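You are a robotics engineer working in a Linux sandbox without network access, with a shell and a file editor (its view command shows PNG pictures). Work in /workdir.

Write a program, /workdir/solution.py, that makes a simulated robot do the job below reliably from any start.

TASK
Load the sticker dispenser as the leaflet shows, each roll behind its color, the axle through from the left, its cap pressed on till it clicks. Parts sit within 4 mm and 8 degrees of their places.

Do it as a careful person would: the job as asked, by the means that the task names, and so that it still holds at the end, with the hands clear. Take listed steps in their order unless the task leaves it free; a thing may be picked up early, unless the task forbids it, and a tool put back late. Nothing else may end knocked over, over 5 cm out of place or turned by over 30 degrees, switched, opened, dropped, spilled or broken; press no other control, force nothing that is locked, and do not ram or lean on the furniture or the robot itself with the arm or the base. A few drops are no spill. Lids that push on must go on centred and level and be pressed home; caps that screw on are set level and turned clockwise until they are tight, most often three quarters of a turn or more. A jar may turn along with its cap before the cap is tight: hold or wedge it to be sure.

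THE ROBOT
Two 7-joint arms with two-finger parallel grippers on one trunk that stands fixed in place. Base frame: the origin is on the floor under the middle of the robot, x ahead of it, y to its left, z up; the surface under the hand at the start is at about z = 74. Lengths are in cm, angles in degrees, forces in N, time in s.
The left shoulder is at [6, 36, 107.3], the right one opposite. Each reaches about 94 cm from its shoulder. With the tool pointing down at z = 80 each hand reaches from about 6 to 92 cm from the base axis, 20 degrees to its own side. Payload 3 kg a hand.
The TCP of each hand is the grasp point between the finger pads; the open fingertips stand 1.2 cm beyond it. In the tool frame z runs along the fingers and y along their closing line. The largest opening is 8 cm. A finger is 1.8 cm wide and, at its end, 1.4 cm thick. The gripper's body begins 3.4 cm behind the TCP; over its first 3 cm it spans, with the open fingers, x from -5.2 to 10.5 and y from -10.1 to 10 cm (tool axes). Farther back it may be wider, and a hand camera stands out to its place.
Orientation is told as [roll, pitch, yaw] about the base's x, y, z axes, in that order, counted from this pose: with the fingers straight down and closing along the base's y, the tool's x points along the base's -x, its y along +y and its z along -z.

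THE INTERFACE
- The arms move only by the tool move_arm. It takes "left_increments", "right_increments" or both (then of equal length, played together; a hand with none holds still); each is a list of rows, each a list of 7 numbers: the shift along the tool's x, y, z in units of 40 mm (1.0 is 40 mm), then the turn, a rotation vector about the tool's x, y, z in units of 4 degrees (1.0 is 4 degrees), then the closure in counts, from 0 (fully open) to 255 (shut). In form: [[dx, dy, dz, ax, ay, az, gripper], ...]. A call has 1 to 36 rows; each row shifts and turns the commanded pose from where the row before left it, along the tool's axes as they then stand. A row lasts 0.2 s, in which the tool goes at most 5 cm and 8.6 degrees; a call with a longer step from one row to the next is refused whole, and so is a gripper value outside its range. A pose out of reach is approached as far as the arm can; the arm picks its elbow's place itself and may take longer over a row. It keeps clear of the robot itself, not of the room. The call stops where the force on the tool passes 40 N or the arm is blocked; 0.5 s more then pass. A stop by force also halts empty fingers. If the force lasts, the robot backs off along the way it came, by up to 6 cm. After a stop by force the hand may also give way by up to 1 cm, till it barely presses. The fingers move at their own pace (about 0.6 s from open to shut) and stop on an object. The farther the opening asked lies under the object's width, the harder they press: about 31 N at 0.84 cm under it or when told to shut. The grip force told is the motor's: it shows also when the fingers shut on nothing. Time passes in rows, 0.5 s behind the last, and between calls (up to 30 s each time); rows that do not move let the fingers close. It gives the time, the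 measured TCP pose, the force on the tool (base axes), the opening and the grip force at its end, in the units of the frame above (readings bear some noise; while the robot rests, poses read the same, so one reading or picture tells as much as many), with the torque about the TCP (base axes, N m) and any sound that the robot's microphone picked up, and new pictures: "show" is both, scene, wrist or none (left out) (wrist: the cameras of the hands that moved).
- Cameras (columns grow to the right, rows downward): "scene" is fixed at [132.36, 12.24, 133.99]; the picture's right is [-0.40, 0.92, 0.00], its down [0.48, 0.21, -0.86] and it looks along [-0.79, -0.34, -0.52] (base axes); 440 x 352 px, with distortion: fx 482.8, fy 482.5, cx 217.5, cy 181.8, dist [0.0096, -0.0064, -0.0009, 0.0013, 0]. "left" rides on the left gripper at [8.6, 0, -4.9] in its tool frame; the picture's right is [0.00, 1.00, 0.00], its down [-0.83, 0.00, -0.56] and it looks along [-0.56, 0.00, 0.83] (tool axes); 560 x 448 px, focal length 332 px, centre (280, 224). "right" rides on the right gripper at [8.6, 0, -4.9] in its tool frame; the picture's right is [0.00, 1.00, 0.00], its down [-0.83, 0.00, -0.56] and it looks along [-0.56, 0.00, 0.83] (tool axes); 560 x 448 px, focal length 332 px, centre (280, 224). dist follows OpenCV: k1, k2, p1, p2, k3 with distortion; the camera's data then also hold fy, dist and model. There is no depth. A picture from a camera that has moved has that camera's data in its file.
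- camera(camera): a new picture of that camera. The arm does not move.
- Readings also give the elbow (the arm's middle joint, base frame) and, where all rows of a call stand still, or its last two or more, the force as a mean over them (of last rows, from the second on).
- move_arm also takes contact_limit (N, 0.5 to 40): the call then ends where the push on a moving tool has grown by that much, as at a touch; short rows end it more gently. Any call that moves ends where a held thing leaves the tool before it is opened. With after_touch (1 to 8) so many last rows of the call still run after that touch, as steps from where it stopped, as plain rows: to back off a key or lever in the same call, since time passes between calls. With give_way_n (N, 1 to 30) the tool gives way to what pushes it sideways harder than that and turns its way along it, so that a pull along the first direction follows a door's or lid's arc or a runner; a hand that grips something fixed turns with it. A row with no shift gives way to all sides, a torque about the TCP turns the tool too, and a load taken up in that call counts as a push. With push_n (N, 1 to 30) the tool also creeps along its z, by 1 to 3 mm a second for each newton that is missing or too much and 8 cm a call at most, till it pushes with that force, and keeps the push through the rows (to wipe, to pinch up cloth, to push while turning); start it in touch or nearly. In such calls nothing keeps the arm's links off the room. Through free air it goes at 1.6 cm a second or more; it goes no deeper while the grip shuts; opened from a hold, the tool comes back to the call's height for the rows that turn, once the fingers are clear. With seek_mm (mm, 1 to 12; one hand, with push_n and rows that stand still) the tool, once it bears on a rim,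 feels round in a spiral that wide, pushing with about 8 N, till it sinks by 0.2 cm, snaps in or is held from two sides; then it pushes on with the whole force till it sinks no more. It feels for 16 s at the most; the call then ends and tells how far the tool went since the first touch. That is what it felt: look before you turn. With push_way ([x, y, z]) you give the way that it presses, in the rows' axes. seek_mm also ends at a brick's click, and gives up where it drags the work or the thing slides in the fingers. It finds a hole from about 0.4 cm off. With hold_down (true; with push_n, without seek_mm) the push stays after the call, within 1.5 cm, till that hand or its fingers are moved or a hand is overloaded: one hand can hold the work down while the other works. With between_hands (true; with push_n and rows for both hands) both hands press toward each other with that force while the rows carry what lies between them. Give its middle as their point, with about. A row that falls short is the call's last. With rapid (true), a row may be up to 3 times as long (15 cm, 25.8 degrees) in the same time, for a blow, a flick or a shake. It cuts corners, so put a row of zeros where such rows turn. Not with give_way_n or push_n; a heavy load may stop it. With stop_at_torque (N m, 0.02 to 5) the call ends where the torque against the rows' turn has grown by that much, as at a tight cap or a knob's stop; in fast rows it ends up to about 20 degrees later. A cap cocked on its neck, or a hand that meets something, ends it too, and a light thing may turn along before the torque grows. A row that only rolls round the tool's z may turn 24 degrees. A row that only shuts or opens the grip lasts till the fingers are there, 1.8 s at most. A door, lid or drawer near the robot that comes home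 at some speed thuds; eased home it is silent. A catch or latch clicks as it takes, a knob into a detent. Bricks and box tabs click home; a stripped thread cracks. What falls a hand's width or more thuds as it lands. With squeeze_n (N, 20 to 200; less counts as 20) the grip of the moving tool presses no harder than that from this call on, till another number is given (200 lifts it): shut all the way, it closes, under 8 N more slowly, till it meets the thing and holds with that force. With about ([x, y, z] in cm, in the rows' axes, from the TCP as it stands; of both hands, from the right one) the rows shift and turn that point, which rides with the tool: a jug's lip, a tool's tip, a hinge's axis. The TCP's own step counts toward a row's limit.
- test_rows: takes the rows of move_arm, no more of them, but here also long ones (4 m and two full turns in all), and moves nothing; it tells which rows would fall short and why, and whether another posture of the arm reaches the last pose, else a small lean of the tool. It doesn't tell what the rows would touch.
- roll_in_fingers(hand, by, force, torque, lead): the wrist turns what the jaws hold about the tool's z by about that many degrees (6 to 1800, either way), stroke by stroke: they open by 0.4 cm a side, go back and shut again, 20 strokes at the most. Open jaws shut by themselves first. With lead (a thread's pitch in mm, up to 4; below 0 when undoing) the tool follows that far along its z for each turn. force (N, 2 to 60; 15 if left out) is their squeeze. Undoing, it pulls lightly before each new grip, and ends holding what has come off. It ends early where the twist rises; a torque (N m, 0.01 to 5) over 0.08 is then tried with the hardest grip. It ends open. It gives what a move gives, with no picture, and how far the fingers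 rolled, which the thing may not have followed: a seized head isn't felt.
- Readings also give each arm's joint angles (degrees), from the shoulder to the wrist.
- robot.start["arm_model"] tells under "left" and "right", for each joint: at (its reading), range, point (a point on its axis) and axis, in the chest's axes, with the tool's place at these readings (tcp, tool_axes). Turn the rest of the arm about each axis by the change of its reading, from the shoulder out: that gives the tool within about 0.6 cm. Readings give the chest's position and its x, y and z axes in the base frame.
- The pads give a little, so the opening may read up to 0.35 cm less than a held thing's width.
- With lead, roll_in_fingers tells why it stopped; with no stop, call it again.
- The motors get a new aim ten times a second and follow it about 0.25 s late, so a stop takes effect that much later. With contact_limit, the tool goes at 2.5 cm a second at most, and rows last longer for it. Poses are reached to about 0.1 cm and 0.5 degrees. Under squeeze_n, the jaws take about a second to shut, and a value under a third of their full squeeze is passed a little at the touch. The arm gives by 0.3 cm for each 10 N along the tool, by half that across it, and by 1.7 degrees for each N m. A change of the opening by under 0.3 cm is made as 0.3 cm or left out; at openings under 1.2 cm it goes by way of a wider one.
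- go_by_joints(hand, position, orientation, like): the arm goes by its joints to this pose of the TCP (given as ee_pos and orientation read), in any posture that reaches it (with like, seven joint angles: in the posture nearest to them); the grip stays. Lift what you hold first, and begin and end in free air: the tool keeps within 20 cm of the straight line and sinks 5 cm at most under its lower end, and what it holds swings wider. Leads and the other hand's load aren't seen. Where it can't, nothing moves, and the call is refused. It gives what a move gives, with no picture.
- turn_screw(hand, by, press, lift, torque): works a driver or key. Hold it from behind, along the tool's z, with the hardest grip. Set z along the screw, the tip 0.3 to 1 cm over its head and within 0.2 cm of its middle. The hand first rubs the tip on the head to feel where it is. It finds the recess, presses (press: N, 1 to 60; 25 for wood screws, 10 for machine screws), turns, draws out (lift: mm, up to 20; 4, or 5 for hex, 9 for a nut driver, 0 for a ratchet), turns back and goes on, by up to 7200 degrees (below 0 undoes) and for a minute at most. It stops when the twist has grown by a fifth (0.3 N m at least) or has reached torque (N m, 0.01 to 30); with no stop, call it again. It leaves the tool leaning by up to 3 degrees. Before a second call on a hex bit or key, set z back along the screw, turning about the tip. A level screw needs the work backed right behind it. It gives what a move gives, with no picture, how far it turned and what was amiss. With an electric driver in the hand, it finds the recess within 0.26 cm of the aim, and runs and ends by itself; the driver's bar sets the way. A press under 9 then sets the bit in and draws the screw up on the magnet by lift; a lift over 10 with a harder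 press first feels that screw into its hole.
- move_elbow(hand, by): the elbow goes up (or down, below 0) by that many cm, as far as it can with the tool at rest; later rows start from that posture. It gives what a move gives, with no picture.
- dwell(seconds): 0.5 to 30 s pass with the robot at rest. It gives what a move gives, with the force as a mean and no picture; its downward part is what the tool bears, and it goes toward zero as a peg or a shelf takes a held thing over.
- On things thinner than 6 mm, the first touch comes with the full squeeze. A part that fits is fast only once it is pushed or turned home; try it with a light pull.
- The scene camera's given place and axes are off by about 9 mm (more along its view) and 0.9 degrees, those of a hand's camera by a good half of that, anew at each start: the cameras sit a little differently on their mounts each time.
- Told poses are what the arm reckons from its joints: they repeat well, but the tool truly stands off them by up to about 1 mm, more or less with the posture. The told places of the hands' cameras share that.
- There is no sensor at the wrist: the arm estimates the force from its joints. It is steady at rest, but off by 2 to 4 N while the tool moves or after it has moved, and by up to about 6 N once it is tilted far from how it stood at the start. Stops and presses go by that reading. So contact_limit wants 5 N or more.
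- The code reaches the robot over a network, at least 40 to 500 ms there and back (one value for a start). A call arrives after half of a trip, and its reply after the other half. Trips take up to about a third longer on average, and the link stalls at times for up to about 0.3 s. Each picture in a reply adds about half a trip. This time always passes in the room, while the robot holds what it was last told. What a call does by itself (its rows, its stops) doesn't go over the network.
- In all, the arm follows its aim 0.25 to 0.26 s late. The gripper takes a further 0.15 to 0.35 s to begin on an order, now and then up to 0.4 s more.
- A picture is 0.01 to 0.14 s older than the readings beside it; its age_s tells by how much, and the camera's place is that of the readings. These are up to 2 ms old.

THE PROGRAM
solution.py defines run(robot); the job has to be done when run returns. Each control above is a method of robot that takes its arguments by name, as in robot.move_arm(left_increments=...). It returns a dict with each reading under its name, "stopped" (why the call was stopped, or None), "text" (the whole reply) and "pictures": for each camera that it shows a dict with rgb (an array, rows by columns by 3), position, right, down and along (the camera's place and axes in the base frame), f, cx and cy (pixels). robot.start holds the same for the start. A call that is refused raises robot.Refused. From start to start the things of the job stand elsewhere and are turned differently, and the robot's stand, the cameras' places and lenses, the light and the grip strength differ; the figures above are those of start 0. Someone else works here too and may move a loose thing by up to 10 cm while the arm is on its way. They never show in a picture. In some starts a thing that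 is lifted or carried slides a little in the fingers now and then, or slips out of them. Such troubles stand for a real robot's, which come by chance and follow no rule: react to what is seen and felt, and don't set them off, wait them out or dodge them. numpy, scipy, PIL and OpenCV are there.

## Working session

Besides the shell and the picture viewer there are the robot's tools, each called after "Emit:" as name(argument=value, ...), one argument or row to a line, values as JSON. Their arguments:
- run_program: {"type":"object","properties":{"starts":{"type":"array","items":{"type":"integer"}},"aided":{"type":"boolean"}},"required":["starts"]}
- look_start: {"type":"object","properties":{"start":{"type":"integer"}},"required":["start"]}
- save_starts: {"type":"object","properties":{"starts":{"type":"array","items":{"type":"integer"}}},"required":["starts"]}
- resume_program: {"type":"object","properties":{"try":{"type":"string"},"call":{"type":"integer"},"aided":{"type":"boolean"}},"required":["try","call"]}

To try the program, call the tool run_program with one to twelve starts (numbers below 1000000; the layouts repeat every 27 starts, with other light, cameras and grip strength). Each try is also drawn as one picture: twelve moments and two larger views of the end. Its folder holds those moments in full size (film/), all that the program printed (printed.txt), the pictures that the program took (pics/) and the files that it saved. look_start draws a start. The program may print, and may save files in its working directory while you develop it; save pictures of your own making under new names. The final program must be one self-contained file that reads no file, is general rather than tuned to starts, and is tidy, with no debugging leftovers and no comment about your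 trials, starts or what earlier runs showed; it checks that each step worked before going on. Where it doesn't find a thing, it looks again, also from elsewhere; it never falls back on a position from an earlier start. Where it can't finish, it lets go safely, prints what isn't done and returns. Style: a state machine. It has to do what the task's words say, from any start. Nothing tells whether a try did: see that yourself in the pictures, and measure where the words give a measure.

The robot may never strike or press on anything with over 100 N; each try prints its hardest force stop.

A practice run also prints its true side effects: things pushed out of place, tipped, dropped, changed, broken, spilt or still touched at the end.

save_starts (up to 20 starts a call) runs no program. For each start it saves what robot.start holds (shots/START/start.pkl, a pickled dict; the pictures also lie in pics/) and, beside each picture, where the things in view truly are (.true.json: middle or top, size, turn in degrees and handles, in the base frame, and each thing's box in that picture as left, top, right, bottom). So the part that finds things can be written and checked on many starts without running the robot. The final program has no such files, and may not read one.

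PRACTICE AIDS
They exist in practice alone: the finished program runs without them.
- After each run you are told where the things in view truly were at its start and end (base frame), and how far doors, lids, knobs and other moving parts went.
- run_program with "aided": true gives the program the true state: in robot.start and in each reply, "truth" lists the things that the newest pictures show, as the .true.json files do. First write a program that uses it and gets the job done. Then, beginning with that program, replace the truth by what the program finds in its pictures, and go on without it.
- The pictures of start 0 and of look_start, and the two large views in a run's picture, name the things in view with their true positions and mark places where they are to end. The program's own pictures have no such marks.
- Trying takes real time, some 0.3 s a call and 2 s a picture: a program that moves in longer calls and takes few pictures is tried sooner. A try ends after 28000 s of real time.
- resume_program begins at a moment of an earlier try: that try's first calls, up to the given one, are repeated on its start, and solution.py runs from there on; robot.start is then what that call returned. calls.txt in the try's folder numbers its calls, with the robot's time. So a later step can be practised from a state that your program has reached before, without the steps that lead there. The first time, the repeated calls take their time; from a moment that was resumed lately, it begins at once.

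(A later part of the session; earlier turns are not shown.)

Emit:
save_starts(
  starts=[200,201,202,203,204,205,206,207,208,209,210,211,212,213,214,215,216,217,218,219],
)

```text
shots/200: start.pkl, pics/000_scene.true.json, pics/000_right.true.json, pics/000_left.true.json
shots/201: start.pkl, pics/000_scene.true.json, pics/000_right.true.json, pics/000_left.true.json
shots/202: start.pkl, pics/000_scene.true.json, pics/000_right.true.json, pics/000_left.true.json
shots/203: start.pkl, pics/000_scene.true.json, pics/000_right.true.json, pics/000_left.true.json
shots/204: start.pkl, pics/000_scene.true.json, pics/000_right.true.json, pics/000_left.true.json
shots/205: start.pkl, pics/000_scene.true.json, pics/000_right.true.json, pics/000_left.true.json
shots/206: start.pkl, pics/000_scene.true.json, pics/000_right.true.json, pics/000_left.true.json
shots/207: start.pkl, pics/000_scene.true.json, pics/000_right.true.json, pics/000_left.true.json
shots/208: start.pkl, pics/000_scene.true.json, pics/000_right.true.json, pics/000_left.true.json
shots/209: start.pkl, pics/000_scene.true.json, pics/000_right.true.json, pics/000_left.true.json
shots/210: start.pkl, pics/000_scene.true.json, pics/000_right.true.json, pics/000_left.true.json
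shots/211: start.pkl, pics/000_scene.true.json, pics/000_right.true.json, pics/000_left.true.json
shots/212: start.pkl, pics/000_scene.true.json, pics/000_right.true.json, pics/000_left.true.json
shots/213: start.pkl, pics/000_scene.true.json, pics/000_right.true.json, pics/000_left.true.json
shots/214: start.pkl, pics/000_scene.true.json, pics/000_right.true.json, pics/000_left.true.json
shots/215: start.pkl, pics/000_scene.true.json, pics/000_right.true.json, pics/000_left.true.json
shots/216: start.pkl, pics/000_scene.true.json, pics/000_right.true.json, pics/000_left.true.json
shots/217: start.pkl, pics/000_scene.true.json, pics/000_right.true.json, pics/000_left.true.json
shots/218: start.pkl, pics/000_scene.true.json, pics/000_right.true.json, pics/000_left.true.json
shots/219: start.pkl, pics/000_scene.true.json, pics/000_right.true.json, pics/000_left.true.json
```

```bash
cd /workdir && ls && wc -l src/* && cat src/a_geom.py src/b_shapes.py
```

```text
ba.py
cal1.pkl
dv.py
ed.py
f2.py
f3.py
fitdim.py
frame0.pkl
frame1.pkl
hand.py
kin.py
lay.py
lg.sh
mk.sh
mn.py
old
pads.pkl
par.sh
pics
rc.py
rect.py
runs
shots
solution.py
src
start0
sv.py
t1.py
t10.py
t11.py
t12.py
t13.py
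t14.py
t15.py
t16.py
t17.py
t18.py
t19.py
t2.py
t20.py
t21.py
t22.py
t23.py
t3.py
t4.py
t5.py
t6.py
t7.py
t8.py
t9.py
tr.py
v
vs.py
  163 src/a_geom.py
  227 src/b_shapes.py
  292 src/c_vision.py
  332 src/d_bench.py
  265 src/e_plan.py
   96 src/f_hand.py
  343 src/g_job.py
   88 src/z_dev.py
 1806 total
import collections
import dataclasses
import enum
import functools
import itertools
import operator

import cv2
import numpy as np
from scipy import ndimage
from scipy.spatial.transform import Rotation

# Lengths are in cm, angles in degrees. A pose is a 4 x 4 matrix; most helpers take stacks of them.

X, Y, Z = AXES = np.eye(3)
FIRST = operator.itemgetter(0)


def unit(v):
    return v / (np.linalg.norm(v, axis=-1, keepdims=True) + 1e-12)


def grid(*ranges):
    return np.stack(np.meshgrid(*ranges, indexing="ij"), -1).reshape(-1, len(ranges))


def steps(reach, step):
    return np.arange(-round(reach / step), round(reach / step) + 1) * step


def shift(x=0.0, y=0.0, z=0.0):
    offset = np.stack(np.broadcast_arrays(x, y, z), -1)
    pose = np.tile(np.eye(4), offset.shape[:-1] + (1, 1))
    pose[..., :3, 3] = offset
    return pose


def turn(axis, angle):
    angle = np.radians(np.asarray(angle, float))[..., None, None]
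    cross = np.zeros((4, 4))
    cross[:3, :3] = np.cross(AXES, axis)
    return np.eye(4) + np.sin(angle) * cross + (1 - np.cos(angle)) * (cross @ cross)


def twist(offset, rotvec):
    pose = shift(*np.transpose(offset))
    pose[..., :3, :3] = Rotation.from_rotvec(rotvec).as_matrix()
    return pose


def raised(pose, height):
    return shift(0, 0, height) @ pose


def attitude(pose):
    return shift(*-where(pose)) @ pose


def inverse(pose):
    return np.linalg.inv(pose)


def carry(pose, points):
    return np.insert(points, 3, 1, -1) @ np.swapaxes(pose[..., :3, :], -1, -2).copy()


def coordinates(pose, points):
    """Like carry for a single pose, but with x, y and z as three arrays."""
    return (pose[:3, :3] @ points.reshape(-1, 3).T + pose[:3, 3:]).reshape((3,) + points.shape[:-1])


def where(pose):
    return pose[..., :3, 3]


def rotvec(pose):
    return Rotation.from_matrix(pose[..., :3, :3]).as_rotvec()


def heading(pose):
    return np.degrees(np.arctan2(pose[..., 1, 0], pose[..., 0, 0]))


def apart(a, b):
    """Distance and angle between two poses."""
    return np.linalg.norm(where(a) - where(b)), np.degrees(np.linalg.norm(rotvec(inverse(a) @ b)))


def within(a, b, distance, angle):
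    return max(np.divide(apart(a, b), (distance, angle))) < 1


def between(a, b, count):
    """Poses along the straight way from a (left out) to b."""
    spin = rotvec(inverse(a) @ b)
    return np.array([shift(*(where(b) - where(a)) * t) @ a @ twist(0 * X, spin * t)
                     for t in np.arange(1, count + 1) / count])


FINGERS_DOWN = turn(Y, 180)


class Kinematics:
    """One arm's joints, from the model that the robot gives."""

    def __init__(self, start, side):
        model = start["arm_model"][side]
        self.chest = shift(*start["chest position"])
        self.chest[:3, :3] = np.transpose(start["chest axes"])
        self.axes = unit(np.array(model["axis"]))
        self.points = np.array(model["point"])
        self.at = np.array(model["at"])
        self.low, self.high = np.transpose(model["range"])
        self.tool = shift(*model["tcp"])
        self.tool[:3, :3] = Rotation.from_matrix(np.transpose(model["tool_axes"])).as_matrix()
        self.shoulder = carry(self.chest, self.points[:1])[0]

    def forward(self, joints):
        """The tool's pose, and a point on and the direction of each joint's axis."""
        link, points, axes = np.tile(self.chest, joints.shape[:-1] + (1, 1)), [], []
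        for j, (axis, point) in enumerate(zip(self.axes, self.points)):
            points.append(link[..., :3, :3] @ point + where(link))
            axes.append(link[..., :3, :3] @ axis)
            step = turn(axis, joints[..., j] - self.at[j])
            step[..., :3, 3] = point - step[..., :3, :3] @ point
            link = link @ step
        return link @ self.tool, np.stack(points, -2), np.stack(axes, -2)

    def step(self, joints, goal, free=np.ones(7)):
        """The least change of the free joints that brings the tool toward goal, and the miss before it."""
        tool, points, axes = self.forward(joints)
        swing = 0.5 * np.cross(tool[..., :3, :3], goal[..., :3, :3], axis=-2).sum(-1)
        miss = np.concatenate([(where(goal) - where(tool)) / 30, swing], -1)
        slope = np.concatenate([np.cross(axes, where(tool)[..., None, :] - points) / 30, axes], -1) * free[:, None]
        normal = np.swapaxes(slope, -1, -2) @ slope + 1e-4 * np.eye(6)
        change = np.degrees(slope @ np.linalg.solve(normal, miss[..., None]))[..., 0]
        change /= np.maximum(1, abs(change).max(-1, keepdims=True) / 25)
        return joints + change, 30 * np.linalg.norm(miss, axis=-1)

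    def solve(self, goals):
        """Joints that reach the goals with the elbow straight above the arm; NaN where there are none."""
        reach = where(goals) - 20 * goals[..., :3, 2] - self.shoulder
        stretch = np.clip((np.linalg.norm(reach, axis=-1) - 40) / 40, 0, 1)
        joints = np.array([0, 0, 0, 140, 0, 45, -45]) + stretch[..., None] * [0, 50, 0, -70, 0, 10, 0]
        joints[..., 0] = np.degrees(np.arctan2(reach[..., 1], reach[..., 0])) * np.sign(self.axes[0, 2])
        tool, _, axes = self.forward(joints)
        local = inverse(tool) @ goals
        roll = np.degrees(np.arctan2(local[..., 1, 0] - local[..., 0, 1], local[..., 0, 0] + local[..., 1, 1]))
        joints[..., 6] += roll * np.sign((axes[..., 6, :] * tool[..., :3, 2]).sum(-1))
        for _ in range(12):
            joints, miss = self.step(joints, goals, np.arange(7) != 2)
        middle = (self.low[6] + self.high[6]) / 2
        joints[..., 6] = (joints[..., 6] - middle + 180) % 360 - 180 + middle
        return np.where(miss[..., None] < 0.05, joints, np.nan)

    def follow(self, joints, poses):
        """The joints through which the arm passes when its tool is led through poses."""
        path = []
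        for goal in poses:
            for _ in range(4):
                joints, miss = self.step(joints, goal)
            path.append(np.where(miss[..., None] < 0.1, joints, np.nan))


class Solids:
    """Blocks and rods: a pose and half sizes for each. A rod lies along its own x."""

    def __init__(self, poses=(), halves=(), rods=()):
        self.poses = np.reshape(poses, (-1, 4, 4))
        self.halves = np.reshape(halves, (-1, 3))
        self.rods = np.array(rods, bool)

    def __add__(self, other):
        return Solids(np.r_[self.poses, other.poses], np.r_[self.halves, other.halves], np.r_[self.rods, other.rods])

    def at(self, pose):
        return Solids(pose @ self.poses, self.halves, self.rods)

    def __getitem__(self, chosen):
        return Solids(self.poses[chosen], self.halves[chosen], self.rods[chosen])

    def around(self, a, b, radius):
        """The solids that may come within radius of the line from a to b."""
        offsets, way = where(self.poses) - a, b - a
        offsets = offsets - np.clip(offsets @ way / (way @ way + 1e-9), 0, 1)[:, None] * way
        return self[np.linalg.norm(offsets, axis=1) < radius + np.linalg.norm(self.halves, axis=1)]

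    def distance(self, points):
        """How far each point lies outside the nearest solid; below 0 inside."""
        least = np.full(points.shape[:-1], np.inf)
        for back, half, rod in zip(inverse(self.poses), self.halves, self.rods):
            x, y, z = abs(coordinates(back, points))
            over = [x - half[0], np.hypot(y, z) - half[1]] if rod else [x - half[0], y - half[1], z - half[2]]
            outside = np.sqrt(sum(np.maximum(side, 0) ** 2 for side in over))
            least = np.minimum(least, outside + np.minimum(np.maximum.reduce(over), 0))
        return least

    def hide(self, points, eye):
        """Which points lie behind a solid, seen from the eye."""
        hidden = np.zeros(points.shape[:-1], bool)
        for back, half, rod in zip(inverse(self.poses), self.halves - 0.02, self.rods):
            start = coordinates(back, points)
            ray = coordinates(back, eye + np.zeros(points.shape[:-2] + (3,)))[..., None] - start + 1e-9
            enter, leave = 0, 1
            for k in range(1 if rod else 3):
                middle, spread = -start[k] / ray[k], half[k] / abs(ray[k])
                enter, leave = np.maximum(enter, middle - spread), np.minimum(leave, middle + spread)
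            if rod:
                square = ray[1] ** 2 + ray[2] ** 2
                middle = -(start[1] * ray[1] + start[2] * ray[2]) / square
                spread = np.sqrt(np.maximum(middle ** 2 - (start[1] ** 2 + start[2] ** 2 - half[1] ** 2) / square, 0))
                enter, leave = np.maximum(enter, middle - spread), np.minimum(leave, middle + spread)
            hidden |= leave > enter
        return hidden


def block(x, y, z):
    """The block that fills three ranges."""
    ends = np.array([x, y, z], float)
    return Solids(shift(*ends.mean(1)), np.ptp(ends, axis=1) / 2, [False])


def span(half, middle=0.0):
    return middle - half, middle + half


ALONG_Z = turn(Y, -90)


class Shape:
    """What a thing looks like: its solids, points along its edges, patches of known colour, and what covers these."""

    def __init__(self, step=0.5):
        self.step, self.solids, self.cover = step, Solids(), Solids()
        self.points, self.tangents = np.zeros((2, 0, 3))
        self.outlined, self.patches = [], []

    def line(self, a, b):
        way = np.subtract(b, a)
        count = max(2, round(np.linalg.norm(way) / self.step))
        self.points = np.r_[self.points, a + np.linspace(0, 1, count + 2)[1:-1, None] * way]
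        self.tangents = np.r_[self.tangents, np.tile(unit(way), (count, 1))]

    def rectangle(self, x, y, z):
        corners = [(x[0], y[0], z), (x[1], y[0], z), (x[1], y[1], z), (x[0], y[1], z)]
        for k in range(4):
            self.line(corners[k - 1], corners[k])

    def ring(self, pose, radius, count=14):
        around = pose @ turn(X, np.arange(count) * 360 / count)
        self.points = np.r_[self.points, where(around) + radius * around[:, :3, 1]]
        self.tangents = np.r_[self.tangents, around[:, :3, 2]]

    def box(self, x, y, z, foot=True):
        self.solids += block(x, y, z)
        for level in z if foot else z[1:]:
            self.rectangle(x, y, level)
        for corner in itertools.product(x, y):
            self.line((*corner, z[0]), (*corner, z[1]))

    def rod(self, pose, x, radius, rims=14):
        self.solids += Solids(pose @ shift(np.mean(x)), (np.ptp(x) / 2, radius, radius), [True])
        self.outlined.append((pose, np.linspace(*x, max(3, round(np.ptp(x) / self.step)) + 2)[1:-1], radius))
        for end in x if rims else ():
            self.ring(pose @ shift(end), radius, rims)

    def patch(self, tint, x, y, z, pose=shift()):
        self.patches.append((tint, carry(pose, grid(*map(np.atleast_1d, (x, y, z))))))

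    def take_in(self, solids):
        self.solids += solids
        self.cover += solids

    @property
    def radius(self):
        return np.linalg.norm(self.points, axis=1).mean()

    def edges(self, eye):
        """Points and directions of the edges, with the outlines that the rods show to the eye."""
        lead = eye.shape[:-1] + (1, 1)
        points, tangents = [np.tile(self.points, lead)], [self.tangents]
        for pose, stations, radius in self.outlined:
            axis, ray = pose[:3, 0], eye - where(pose)
            ray = ray - (ray @ axis)[..., None] * axis
            lean = np.minimum(radius / np.linalg.norm(ray, axis=-1, keepdims=True), 1)
            for side in (-1, 1):
                out = lean * unit(ray) + side * np.sqrt(1 - lean ** 2) * np.cross(axis, unit(ray))
                points.append(where(pose) + radius * out[..., None, :] + stations[:, None] * axis)
                tangents.append(np.tile(axis, (len(stations), 1)))
        return np.concatenate(points, -2), np.concatenate(tangents)


# The dispenser's axes: x along the axle from the left to the right, y to the back, z up from the table.
# Each part's own axes are those that it has when it is in its place.
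AXLE_Y, AXLE_Z, WALL_X, SLOT_X, PIN_X, PIN_Y = 1.4, 4.4, 6.05, 2.017, 5.8, -3.42
BAYS = {"green": -4.04, "yellow": 0.0, "red": 4.04}


def frame_shape():
    shape = Shape()
    shape.box(span(7.5), span(5.5), (0, 1.18), foot=False)
    shape.patch("blue", (0, -4, 4), (1.4, -3, 4.6), 1.5)
    shape.patch("table", span(9), span(7), 0)
    for side in (-1, 1):
        shape.box((side * 5.545, side * WALL_X), span(3.51, 1.41), (1.18, 6))
        shape.ring(shift(side * 5.545, AXLE_Y, AXLE_Z), 0.6)
        shape.ring(shift(side * WALL_X, AXLE_Y, AXLE_Z), 0.7)
        shape.box(span(0.54, side * SLOT_X), span(3.85, 1.41), (1.18, 2.8), foot=False)
        shape.rectangle(span(0.374, side * SLOT_X), span(3.71, 1.41), 2.8)
        post = shift(side * PIN_X, PIN_Y) @ ALONG_Z
        shape.rod(post, (1.18, 2.6), 0.59, rims=10)
        shape.rod(post, (2.6, 4.0), 0.28, rims=0)
        shape.ring(post @ shift(4.3), 0.18, 6)
        shape.solids += block(span(5.5), (AXLE_Y + side * 2.2, AXLE_Y + side * 2.43), (1.18, 2.4))
    for tint, x in BAYS.items():
        shape.rectangle(span(1.68, x), span(0.63, -4.714), 1.18)
        shape.patch(tint, span(1.35, x), span(0.3, -4.714), 1.18)
        for y in span(2.43, AXLE_Y):
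            shape.line((x - 1.3, y, 2.58), (x + 1.3, y, 2.58))
    return shape


def plate_shape():
    shape = Shape()
    shape.box(span(0.2), span(3.5), span(3.7))
    for x in span(0.2):
        shape.ring(shift(x, 0, -0.5), 0.65)
    shape.patch("grey", 0, (0, -2.7, 2.7), (1.2, 2.6))
    shape.patch("pale", 0, (0, -1.5, 1.5, -3, 3), 3.65)
    return shape


def roll_shape(tint):
    shape = Shape()
    shape.rod(shift(), span(1.25), 2.8, rims=28)
    for x in span(1.25):
        shape.ring(shift(x), 1.25)
    shape.patch(tint, (0, -0.8, 0.8), (0, -1.5, 1.5), (0, -1.5, 1.5))
    return shape


def axle_shape():
    shape = Shape(0.7)
    shape.rod(shift(), (-7.58, -5.83), 1.1)
    shape.rod(shift(), (-5.83, 6.9), 0.5, rims=0)
    shape.patch("metal", (-4, -2, 0, 2, 4, 6), 0, 0)
    shape.patch("black", (-6.7, -6.3, -7.1), span(0.5), 0)
    return shape


def cap_shape():
    shape = Shape(0.4)
    shape.rod(shift(), span(1.0), 1.1, rims=20)
    shape.patch("black", (0, -0.5, 0.5), span(0.5), span(0.5))
    shape.patch("table", 0, span(2), span(2))
    return shape


def bar_shape():
    shape = Shape(0.7)
    shape.box(span(6.6), span(0.7), span(0.7))
    for x, z in itertools.product(span(PIN_X), span(0.7)):
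        shape.ring(shift(x, 0, z) @ ALONG_Z, 0.33, 10)
    shape.patch("metal", (0, -1.6, 1.6, -3.2, 3.2, -4.8, 4.8), 0, 0)
    shape.patch("table", (-7, 0, 7), span(2.2), 0)
    return shape


def leaflet_shape():
    """The leaflet, from the middle of its foot; it leans back toward +y."""
    shape, board = Shape(1.5), shift(0, 0, 0.45) @ turn(X, 60)
    for x in (-21, -10.1, 0, 10.1, 21):
        shape.line(*carry(board, np.array([(x, 1, 0), (x, 25, 0)])))
    for y in (0, 13.7, 30.1):
        shape.line(*carry(board, np.array([(-21, y, 0), (21, y, 0)])))
    for x in (0, -19.5, 19.5):
        shape.patch("pale", span(0.5, x), (1.5, 12.5), 0, board)
    shape.patch("table", steps(18, 9), -1.5, 0)
    for x in span(24):
        shape.patch("table", x, (1, 3, 5), 0)
    shape.solids = block(span(21), (0, 30.1), (-0.5, 0)).at(board) + block(span(20), (9, 19), (0, 14))
    return shape


def table_edge_shape():
    shape = Shape(1.2)
    shape.line((-30, 0, 0), (30, 0, 0))
    shape.patch("table", steps(25, 5), 1, 0)
    return shape
```

```bash
cd /workdir && cat src/c_vision.py
```

```text
MOUNT = shift(8.6, 0, -4.9) @ turn(Y, -34.26) @ turn(Z, 90)
# Colours as log(red / green), log(blue / green) and log(green), counted from the table's: middle and spread.
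TINTS = {"table": ((0, 0, 0), (0.03, 0.05, 0.4)), "black": ((-0.07, 0.17, -1.4), (0.08, 0.12, 0.55)),
         "blue": ((-0.21, 0.38, -0.9), (0.08, 0.12, 0.45)), "pale": ((-0.08, 0.17, 0.1), (0.06, 0.07, 0.5)),
         "metal": ((-0.07, 0.16, -0.1), (0.06, 0.09, 0.5)),
         "grey": ((-0.02, 0.08, -0.3), (0.05, 0.08, 0.25)), "green": ((-0.7, -0.45, -0.5), (0.35, 0.35, 1)),
         "red": ((0.8, 0.1, -0.9), (0.4, 0.25, 1)), "yellow": ((0.03, -1.0, 0), (0.12, 0.45, 1))}
DIRECTIONS = 8


def pad_shape(gap):
    """The two fingers at an opening, with the edges of their dark pads that the hand's camera sees."""
    shape = Shape(0.12)
    for side in (1, -1):
        for a, b in (((0.6, 0.25, 1.027), (0.6, 0.8, 1.027)), ((0.9, 0.892, -0.55), (0.9, 0.869, 0.8)),
                     ((0.85, 0.768, -0.728), (-0.65, 0.761, -0.728)), ((-0.72, 0.25, -0.758), (-0.72, 0.7, -0.758))):
            shape.line(*((np.array([a, b]) + [0, gap / 2, 0]) * [1, side, 1]))
        shape.patch("black", (0.7, -0.5), side * (gap / 2 + np.array([0.1, 0.6])), (-0.55, 0.75))
    return shape


def finger_blocks(gap):
    return sum((block(span(0.9), (side * gap / 2, side * (gap / 2 + 1.37)), (-0.75, 1.15))
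                + block(span(1.0), (side * (gap / 2 + 0.8), side * (gap / 2 + 2.5)), (-3.6, -0.9))
                for side in (-1, 1)), Solids())


class Body:
    """A pose to be fitted: on the table, or riding with a hand's tool. It strays from home by about slack."""

    def __init__(self, shape, pose, slack, hand=None):
        self.shape, self.pose, self.home, self.slack, self.hand = shape, pose, pose, slack, hand
        self.support = 0.0

    def placed(self, view, poses=None):
        poses = self.pose if poses is None else poses
        return view.tool @ poses if self.hand else poses

    def strayed(self):
        return np.r_[where(self.pose) - where(self.home), rotvec(self.pose @ inverse(self.home))]

    def slope(self, view, points, pull):
        """How the edge points move across their edges in the picture as this pose shifts and turns."""
        axes = view.tool[:3, :3] if self.hand else AXES
        return np.c_[pull @ axes, np.cross(points - where(self.placed(view)), pull) @ axes]

    def nudge(self, change):
        self.pose = twist(where(self.pose) + change[:3], change[3:]) @ attitude(self.pose)


class View:
    """A picture of a hand's camera."""

    def __init__(self, hand, picture, gap):
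        told = shift(*picture["position"])
        told[:3, :3] = Rotation.from_matrix(np.c_[picture["right"], picture["down"], picture["along"]]).as_matrix()
        self.hand, self.tool, self.gap = hand, told @ inverse(MOUNT), gap
        self.focal, self.centre = picture["f"], np.array([picture["cx"], picture["cy"]]) - 0.5
        self.rgb = picture["rgb"].astype(np.float32) / 255
        self.size = np.array(self.rgb.shape[1::-1])
        self.whole = np.pad(np.ones(self.size[::-1] - 12, np.uint8), 6)
        root = np.sqrt(self.rgb + 0.01)
        light = root @ np.float32([0.3, 0.55, 0.15])
        channels = np.dstack([light, 0.7 * (root[..., 0] - root[..., 1]), 0.7 * (light - root[..., 2])])
        self.image = cv2.GaussianBlur(channels, (0, 0), 0.6)
        logs = np.log(cv2.blur(self.rgb, (3, 3)) + 0.02)
        self.colours = np.dstack([logs[..., 0] - logs[..., 1], logs[..., 2] - logs[..., 1], logs[..., 1]])

    @property
    def camera(self):
        return self.hand.mount.placed(self)

    def project(self, points):
        x, y, z = coordinates(inverse(self.camera), points)
        scale = self.focal / np.maximum(z, 1e-3)
        return np.stack([x * scale + self.centre[0], y * scale + self.centre[1]], -1)

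    def past_fingers(self):
        mask = self.whole.copy()
        fingers = finger_blocks(self.gap).at(self.tool)
        for corners in carry(fingers.poses, grid(*[span(1)] * 3) * (fingers.halves[:, None] + 0.05)):
            cv2.fillConvexPoly(mask, cv2.convexHull(self.project(corners).astype(np.int32)), 0)
        return mask

    def shows(self, pixels, shape=None):
        """Which pixels lie inside the picture and, unless the shape is the pads', clear of the fingers."""
        return self.read(self.whole if shape is PADS else self.past_fingers, pixels) > 0

    def read(self, layers, pixels):
        columns, rows = (np.clip(pixels[..., k] + 0.5, 0, self.size[k] - 1).astype(int) for k in (0, 1))
        return layers[rows, columns]

    def tinted(self, tint):
        """How well each pixel goes with a colour, from 0 to 1."""
        middle, spread = np.array(TINTS[tint])
        scaled = cv2.transform(self.colours, np.c_[np.diag(1 / spread), -(self.hand.table_colour + middle) / spread])
        return np.exp(cv2.transform(scaled ** 2, np.full((1, 3), -0.5)))

    def lines(self):
        """For each pixel and direction, how plainly an edge across that direction runs nearby."""
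        dx, dy = (cv2.Sobel(self.image, -1, *order, scale=1 / 8) for order in ((1, 0), (0, 1)))
        power = (dx ** 2 + dy ** 2).sum(-1) + 1e-9
        layers = []
        for angle in np.arange(DIRECTIONS, dtype=np.float32) * np.pi / DIRECTIONS:
            share = ((dx * np.cos(angle) + dy * np.sin(angle)) ** 2).sum(-1) / power
            layer = cv2.blur(share ** 8 * power / (power + 0.012 ** 2), (3, 3))
            layers.append(cv2.GaussianBlur(cv2.dilate(layer, np.ones((3, 3))), (0, 0), 1.5))
        return np.dstack(layers) - 0.7 * np.mean(layers, 0)[..., None]

    def discount(self, known, level):
        """Lets the lines count for little where known solids hide the table at its level."""
        pixels = grid(*(np.arange(2, size, 4) for size in self.size[::-1]))[:, ::-1]
        rays, eye = np.insert((pixels - self.centre) / self.focal, 2, 1, 1) @ self.camera[:3, :3].T, where(self.camera)
        ground = eye + rays * (level - eye[2]) / np.minimum(rays[:, 2:], -0.1)
        bare = cv2.erode(np.float32(~known.hide(ground, eye)).reshape(self.size[::-1] // 4), np.ones((3, 3)))
        self.lines = self.lines * (0.3 + 0.7 * cv2.resize(bare, self.size))[..., None]

    def edges(self, shape, poses, screens, every=1):
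        """A shape's edge points, their pixels, the directions across the edges, and which are in sight."""
        eye = where(inverse(poses) @ self.camera)
        local, tangents = (part[..., ::every, :] for part in shape.edges(eye))
        points = carry(poses, local)
        pixels = self.project(points)
        along = self.project(carry(poses, local + 0.01 * tangents)) - pixels
        middle = points.reshape(-1, 3).mean(0)
        screens = screens.around(middle, where(self.camera), np.linalg.norm(points - middle, axis=-1).max())
        seen = self.shows(pixels, shape) & ~shape.solids.hide(local, eye) & ~screens.hide(points, where(self.camera))
        return points, pixels, unit(along[..., ::-1] * [1, -1]), seen

    def nearest_edges(self, pixels, normals, reach):
        """How far along each normal the picture has an edge, and how plain that edge is (0 to 1)."""
        steps = np.arange(-reach - 1, reach + 1.01, 0.5)
        profile = 0
        for aside in (-1.5, -0.5, 0.5, 1.5):
            at = (pixels + aside * normals[:, ::-1] * [1, -1])[:, None] + steps[:, None] * normals[:, None]
            profile += cv2.remap(self.image, at.astype(np.float32), None, cv2.INTER_CUBIC,
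                                 borderMode=cv2.BORDER_REPLICATE) / 4
        slope, steps = np.linalg.norm(profile[:, 2:] - profile[:, :-2], axis=2), steps[2:-2]
        before, here, after = slope[:, :-2], slope[:, 1:-1], slope[:, 2:]
        merit = ((here > before) & (here >= after) & (here > 0.008)) * np.sqrt(np.minimum(here, 0.1))
        merit = merit * np.exp(-0.5 * (steps / (0.6 * reach)) ** 2)
        best = np.arange(len(merit)), merit.argmax(1)
        offsets = steps[best[1]] + (before - after)[best] / (4 * np.minimum((before - 2 * here + after)[best], -1e-9))
        found = merit[best] > 0
        return np.where(found, offsets, 0), found * np.minimum(here[best] / 0.04, 1)


def fit(sightings, free, reaches=(6, 4, 3, 2, 2, 1.5)):
    """Moves the free bodies till the edges of each sighting (view, body, screens) lie on those in its picture."""
    for body in free:
        body.support = 0.0
    for reach in reaches:
        slopes, offsets, weights, owners = [], [], [], []
        for view, body, screens in sightings:
            points, pixels, normals, seen = view.edges(body.shape, body.placed(view), screens)
            if seen.sum() < 4:
                continue
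            points, pixels, normals = points[seen], pixels[seen], normals[seen]
            offset, weight = view.nearest_edges(pixels, normals, reach)
            pull = np.stack([((view.project(points + 1e-4 * axis) - pixels) * normals).sum(1) / 1e-4
                             for axis in AXES], 1)
            slopes.append(np.hstack([((other is body) - (other is view.hand.mount)) * other.slope(view, points, pull)
                                     for other in free]))
            offsets.append(offset)
            weights.append(weight)
            owners += [body] * len(offset)
        if not slopes:
            return
        slope, offset, weight = map(np.concatenate, (slopes, offsets, weights))
        firmness = np.concatenate([np.r_[body.slack[:3], np.radians(body.slack[3:])] for body in free]) ** -2
        strayed = np.concatenate([body.strayed() for body in free])
        miss = offset
        for _ in range(5):
            trust = weight / (1 + (miss / (0.3 * reach)) ** 2)
            change = np.linalg.solve(slope.T * trust @ slope + np.diag(firmness),
                                     slope.T @ (trust * offset) - firmness * strayed)
            miss = offset - slope @ change
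        for body, part in zip(free, change.reshape(-1, 6)):
            body.nudge(part)
    for body in set(owners):
        own = np.array([owner is body for owner in owners])
        hits = np.minimum(2 * weight, 1) * np.exp(-(1.5 * miss / reach) ** 2)
        body.support = hits[own].sum() / (own.sum() + 0.15 * len(body.shape.points))


def colour_marks(body, poses, views, screens=Solids()):
    """For each pose, how well the pictures show the body's colours where they should be."""
    marks, back = [], inverse(poses)
    eyes = [where(back @ (view.hand.mount.pose if body.hand else view.camera)) for view in views]
    for tint, spots in body.shape.patches:
        if tint == "table" and body.hand:
            continue
        total, count, points = 0.1 * len(spots), 0.3 * len(spots), carry(poses, spots)
        for view, eye in zip(views, eyes):
            placed = carry(view.tool, points) if body.hand else points
            pixels = view.project(placed)
            shown = view.shows(pixels, body.shape) & ~screens.hide(placed, where(view.camera))
            shown &= ~body.shape.cover.hide(np.broadcast_to(spots, points.shape), eye)
            total = total + (view.read(view.tinted(tint), pixels) * shown).sum(-1)
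            count = count + shown.sum(-1)
        marks.append(np.log(total / count))
    return np.exp(np.mean(marks, 0))


def edge_marks(body, poses, views, blur=0):
    """For each pose, how well the pictures show the body's edges where they should be, give or take blur pixels."""
    total, count = 0, 0
    for view in views:
        lines = cv2.GaussianBlur(view.lines, (0, 0), blur) * np.hypot(1, blur / 3) if blur else view.lines
        _, pixels, normals, seen = view.edges(body.shape, body.placed(view, poses), Solids(),
                                              1 + len(body.shape.points) // (25 if blur else 150))
        direction = np.rint(np.arctan2(normals[..., 1], normals[..., 0]) / np.pi * DIRECTIONS).astype(int)
        marks = np.take_along_axis(view.read(lines, pixels), direction[..., None] % DIRECTIONS, -1)[..., 0]
        total, count = total + (marks * seen).sum(-1), count + seen.sum(-1)
    return total / (count + 0.15 * seen.shape[-1])


def ranked(body, poses, views):
    """The likeliest of many poses, the best first."""
    colour = colour_marks(body, poses, views)
    likely = np.argsort(-colour)[:800]
    return poses[likely[np.argsort(-edge_marks(body, poses[likely], views) - 0.5 * colour[likely])]]


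def best_of(body, poses, views, screens, tries=3, reaches=(6, 4, 3, 2, 2, 1.5)):
    """Gives the body the best of the first few unlike poses, fitted to the edges. Returns a mark from 0 to 1."""
    results = []
    while len(poses) and len(results) < tries:
        body.pose = body.home = poses[0]
        fit([(view, body, screens) for view in views], [body], reaches)
        results.append((body.support * np.sqrt(colour_marks(body, body.pose, views, screens)), body.pose, body.home))
        spots = carry(poses, np.vstack([spots for _, spots in body.shape.patches]))
        unlike = np.linalg.norm(spots[:, :, None] - spots[0], axis=-1).min(-1).max(-1)
        poses = poses[unlike > 0.3 + body.shape.radius / 8]
    mark, body.pose, body.home = max(results, key=FIRST)
    return mark


def resting_poses(shape, rest, spots, views, screens, step):
    """Poses worth a closer look for a shape that rests on the table at one of the spots."""
    places = spots + where(rest)
    total, count = 0, 0.3
    for view in views:
        pixels = view.project(places)
        seen = view.shows(pixels) & ~screens.hide(places, where(view.camera))
        total = total + seen * view.read(cv2.dilate(view.tinted(shape.patches[0][0]), np.ones((7, 7))), pixels)
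        count = count + seen
    marks = total / count * (screens.distance(places) > 0.8)
    likely = np.argsort(-marks)[:np.clip((marks > 0.6 * marks.max()).sum(), 1, 1500)]
    count = int(2 * np.pi * shape.radius / step)
    return (shift(*spots[likely].T)[:, None] @ turn(Z, np.arange(count) * 360 / count) @ rest).reshape(-1, 4, 4)


def tumbled_poses(body, spots, views, obstacles):
    """Poses worth a closer look for a body that leans anyhow over one of the spots: random ones, shaken to fit."""
    dice, points = np.random.default_rng(0), body.shape.edges(X + Y)[0]
    points = points[::len(points) // 14]

    def marks(poses, blur):
        room = obstacles.distance(carry(poses, points)).min(-1)
        result, able = np.full(len(poses), -1.0), abs(room) < 0.6 + blur / 10
        result[able] = edge_marks(body, poses[able], views, blur) + 0.25 * colour_marks(body, poses[able], views)
        return result

    count = 60000
    poses = twist(dice.choice(spots, count) + np.outer(dice.uniform(0, 11, count), Z),
                  Rotation.from_quat(dice.normal(size=(count, 4))).as_rotvec())
    best = marks(poses, 9)
    for kept, blur in ((600, 7), (300, 5), (150, 4), (100, 3), (80, 2), (60, 1.5), (60, 1)):
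        shakes = dice.normal(size=(2, kept * 30, 3)) * blur / 9 * np.tile(np.linspace(0, 1, 30), kept)[:, None] ** 0.5
        poses = np.repeat(poses[np.argsort(-best)[:kept]], 30, 0) @ twist(shakes[0], shakes[1] / body.shape.radius)
        best = marks(poses, blur).reshape(kept, 30)
        poses, best = poses[30 * np.arange(kept) + best.argmax(1)], best.max(1)
    return poses[np.argsort(-best)]


def bore_shown(pose, views, screens):
    """How plainly the pictures show a dark hole in the cap's -x end; below 0 where they show that there is none."""
    spots, total = where(pose @ turn(X, np.arange(0, 360, 30))[:, None] @ shift(-1, [0.2, 0.8])), 0
    for view in views:
        pixels, facing = view.project(spots), -unit(where(inverse(pose) @ view.camera))[0]
        if facing > 0.3 and (view.shows(pixels) & ~screens.hide(spots, where(view.camera))).all():
            middle, rim = np.median(view.read(view.colours, pixels)[..., 2], 0)
            total += rim - middle - 0.3
    return total


PADS = pad_shape(8)
```

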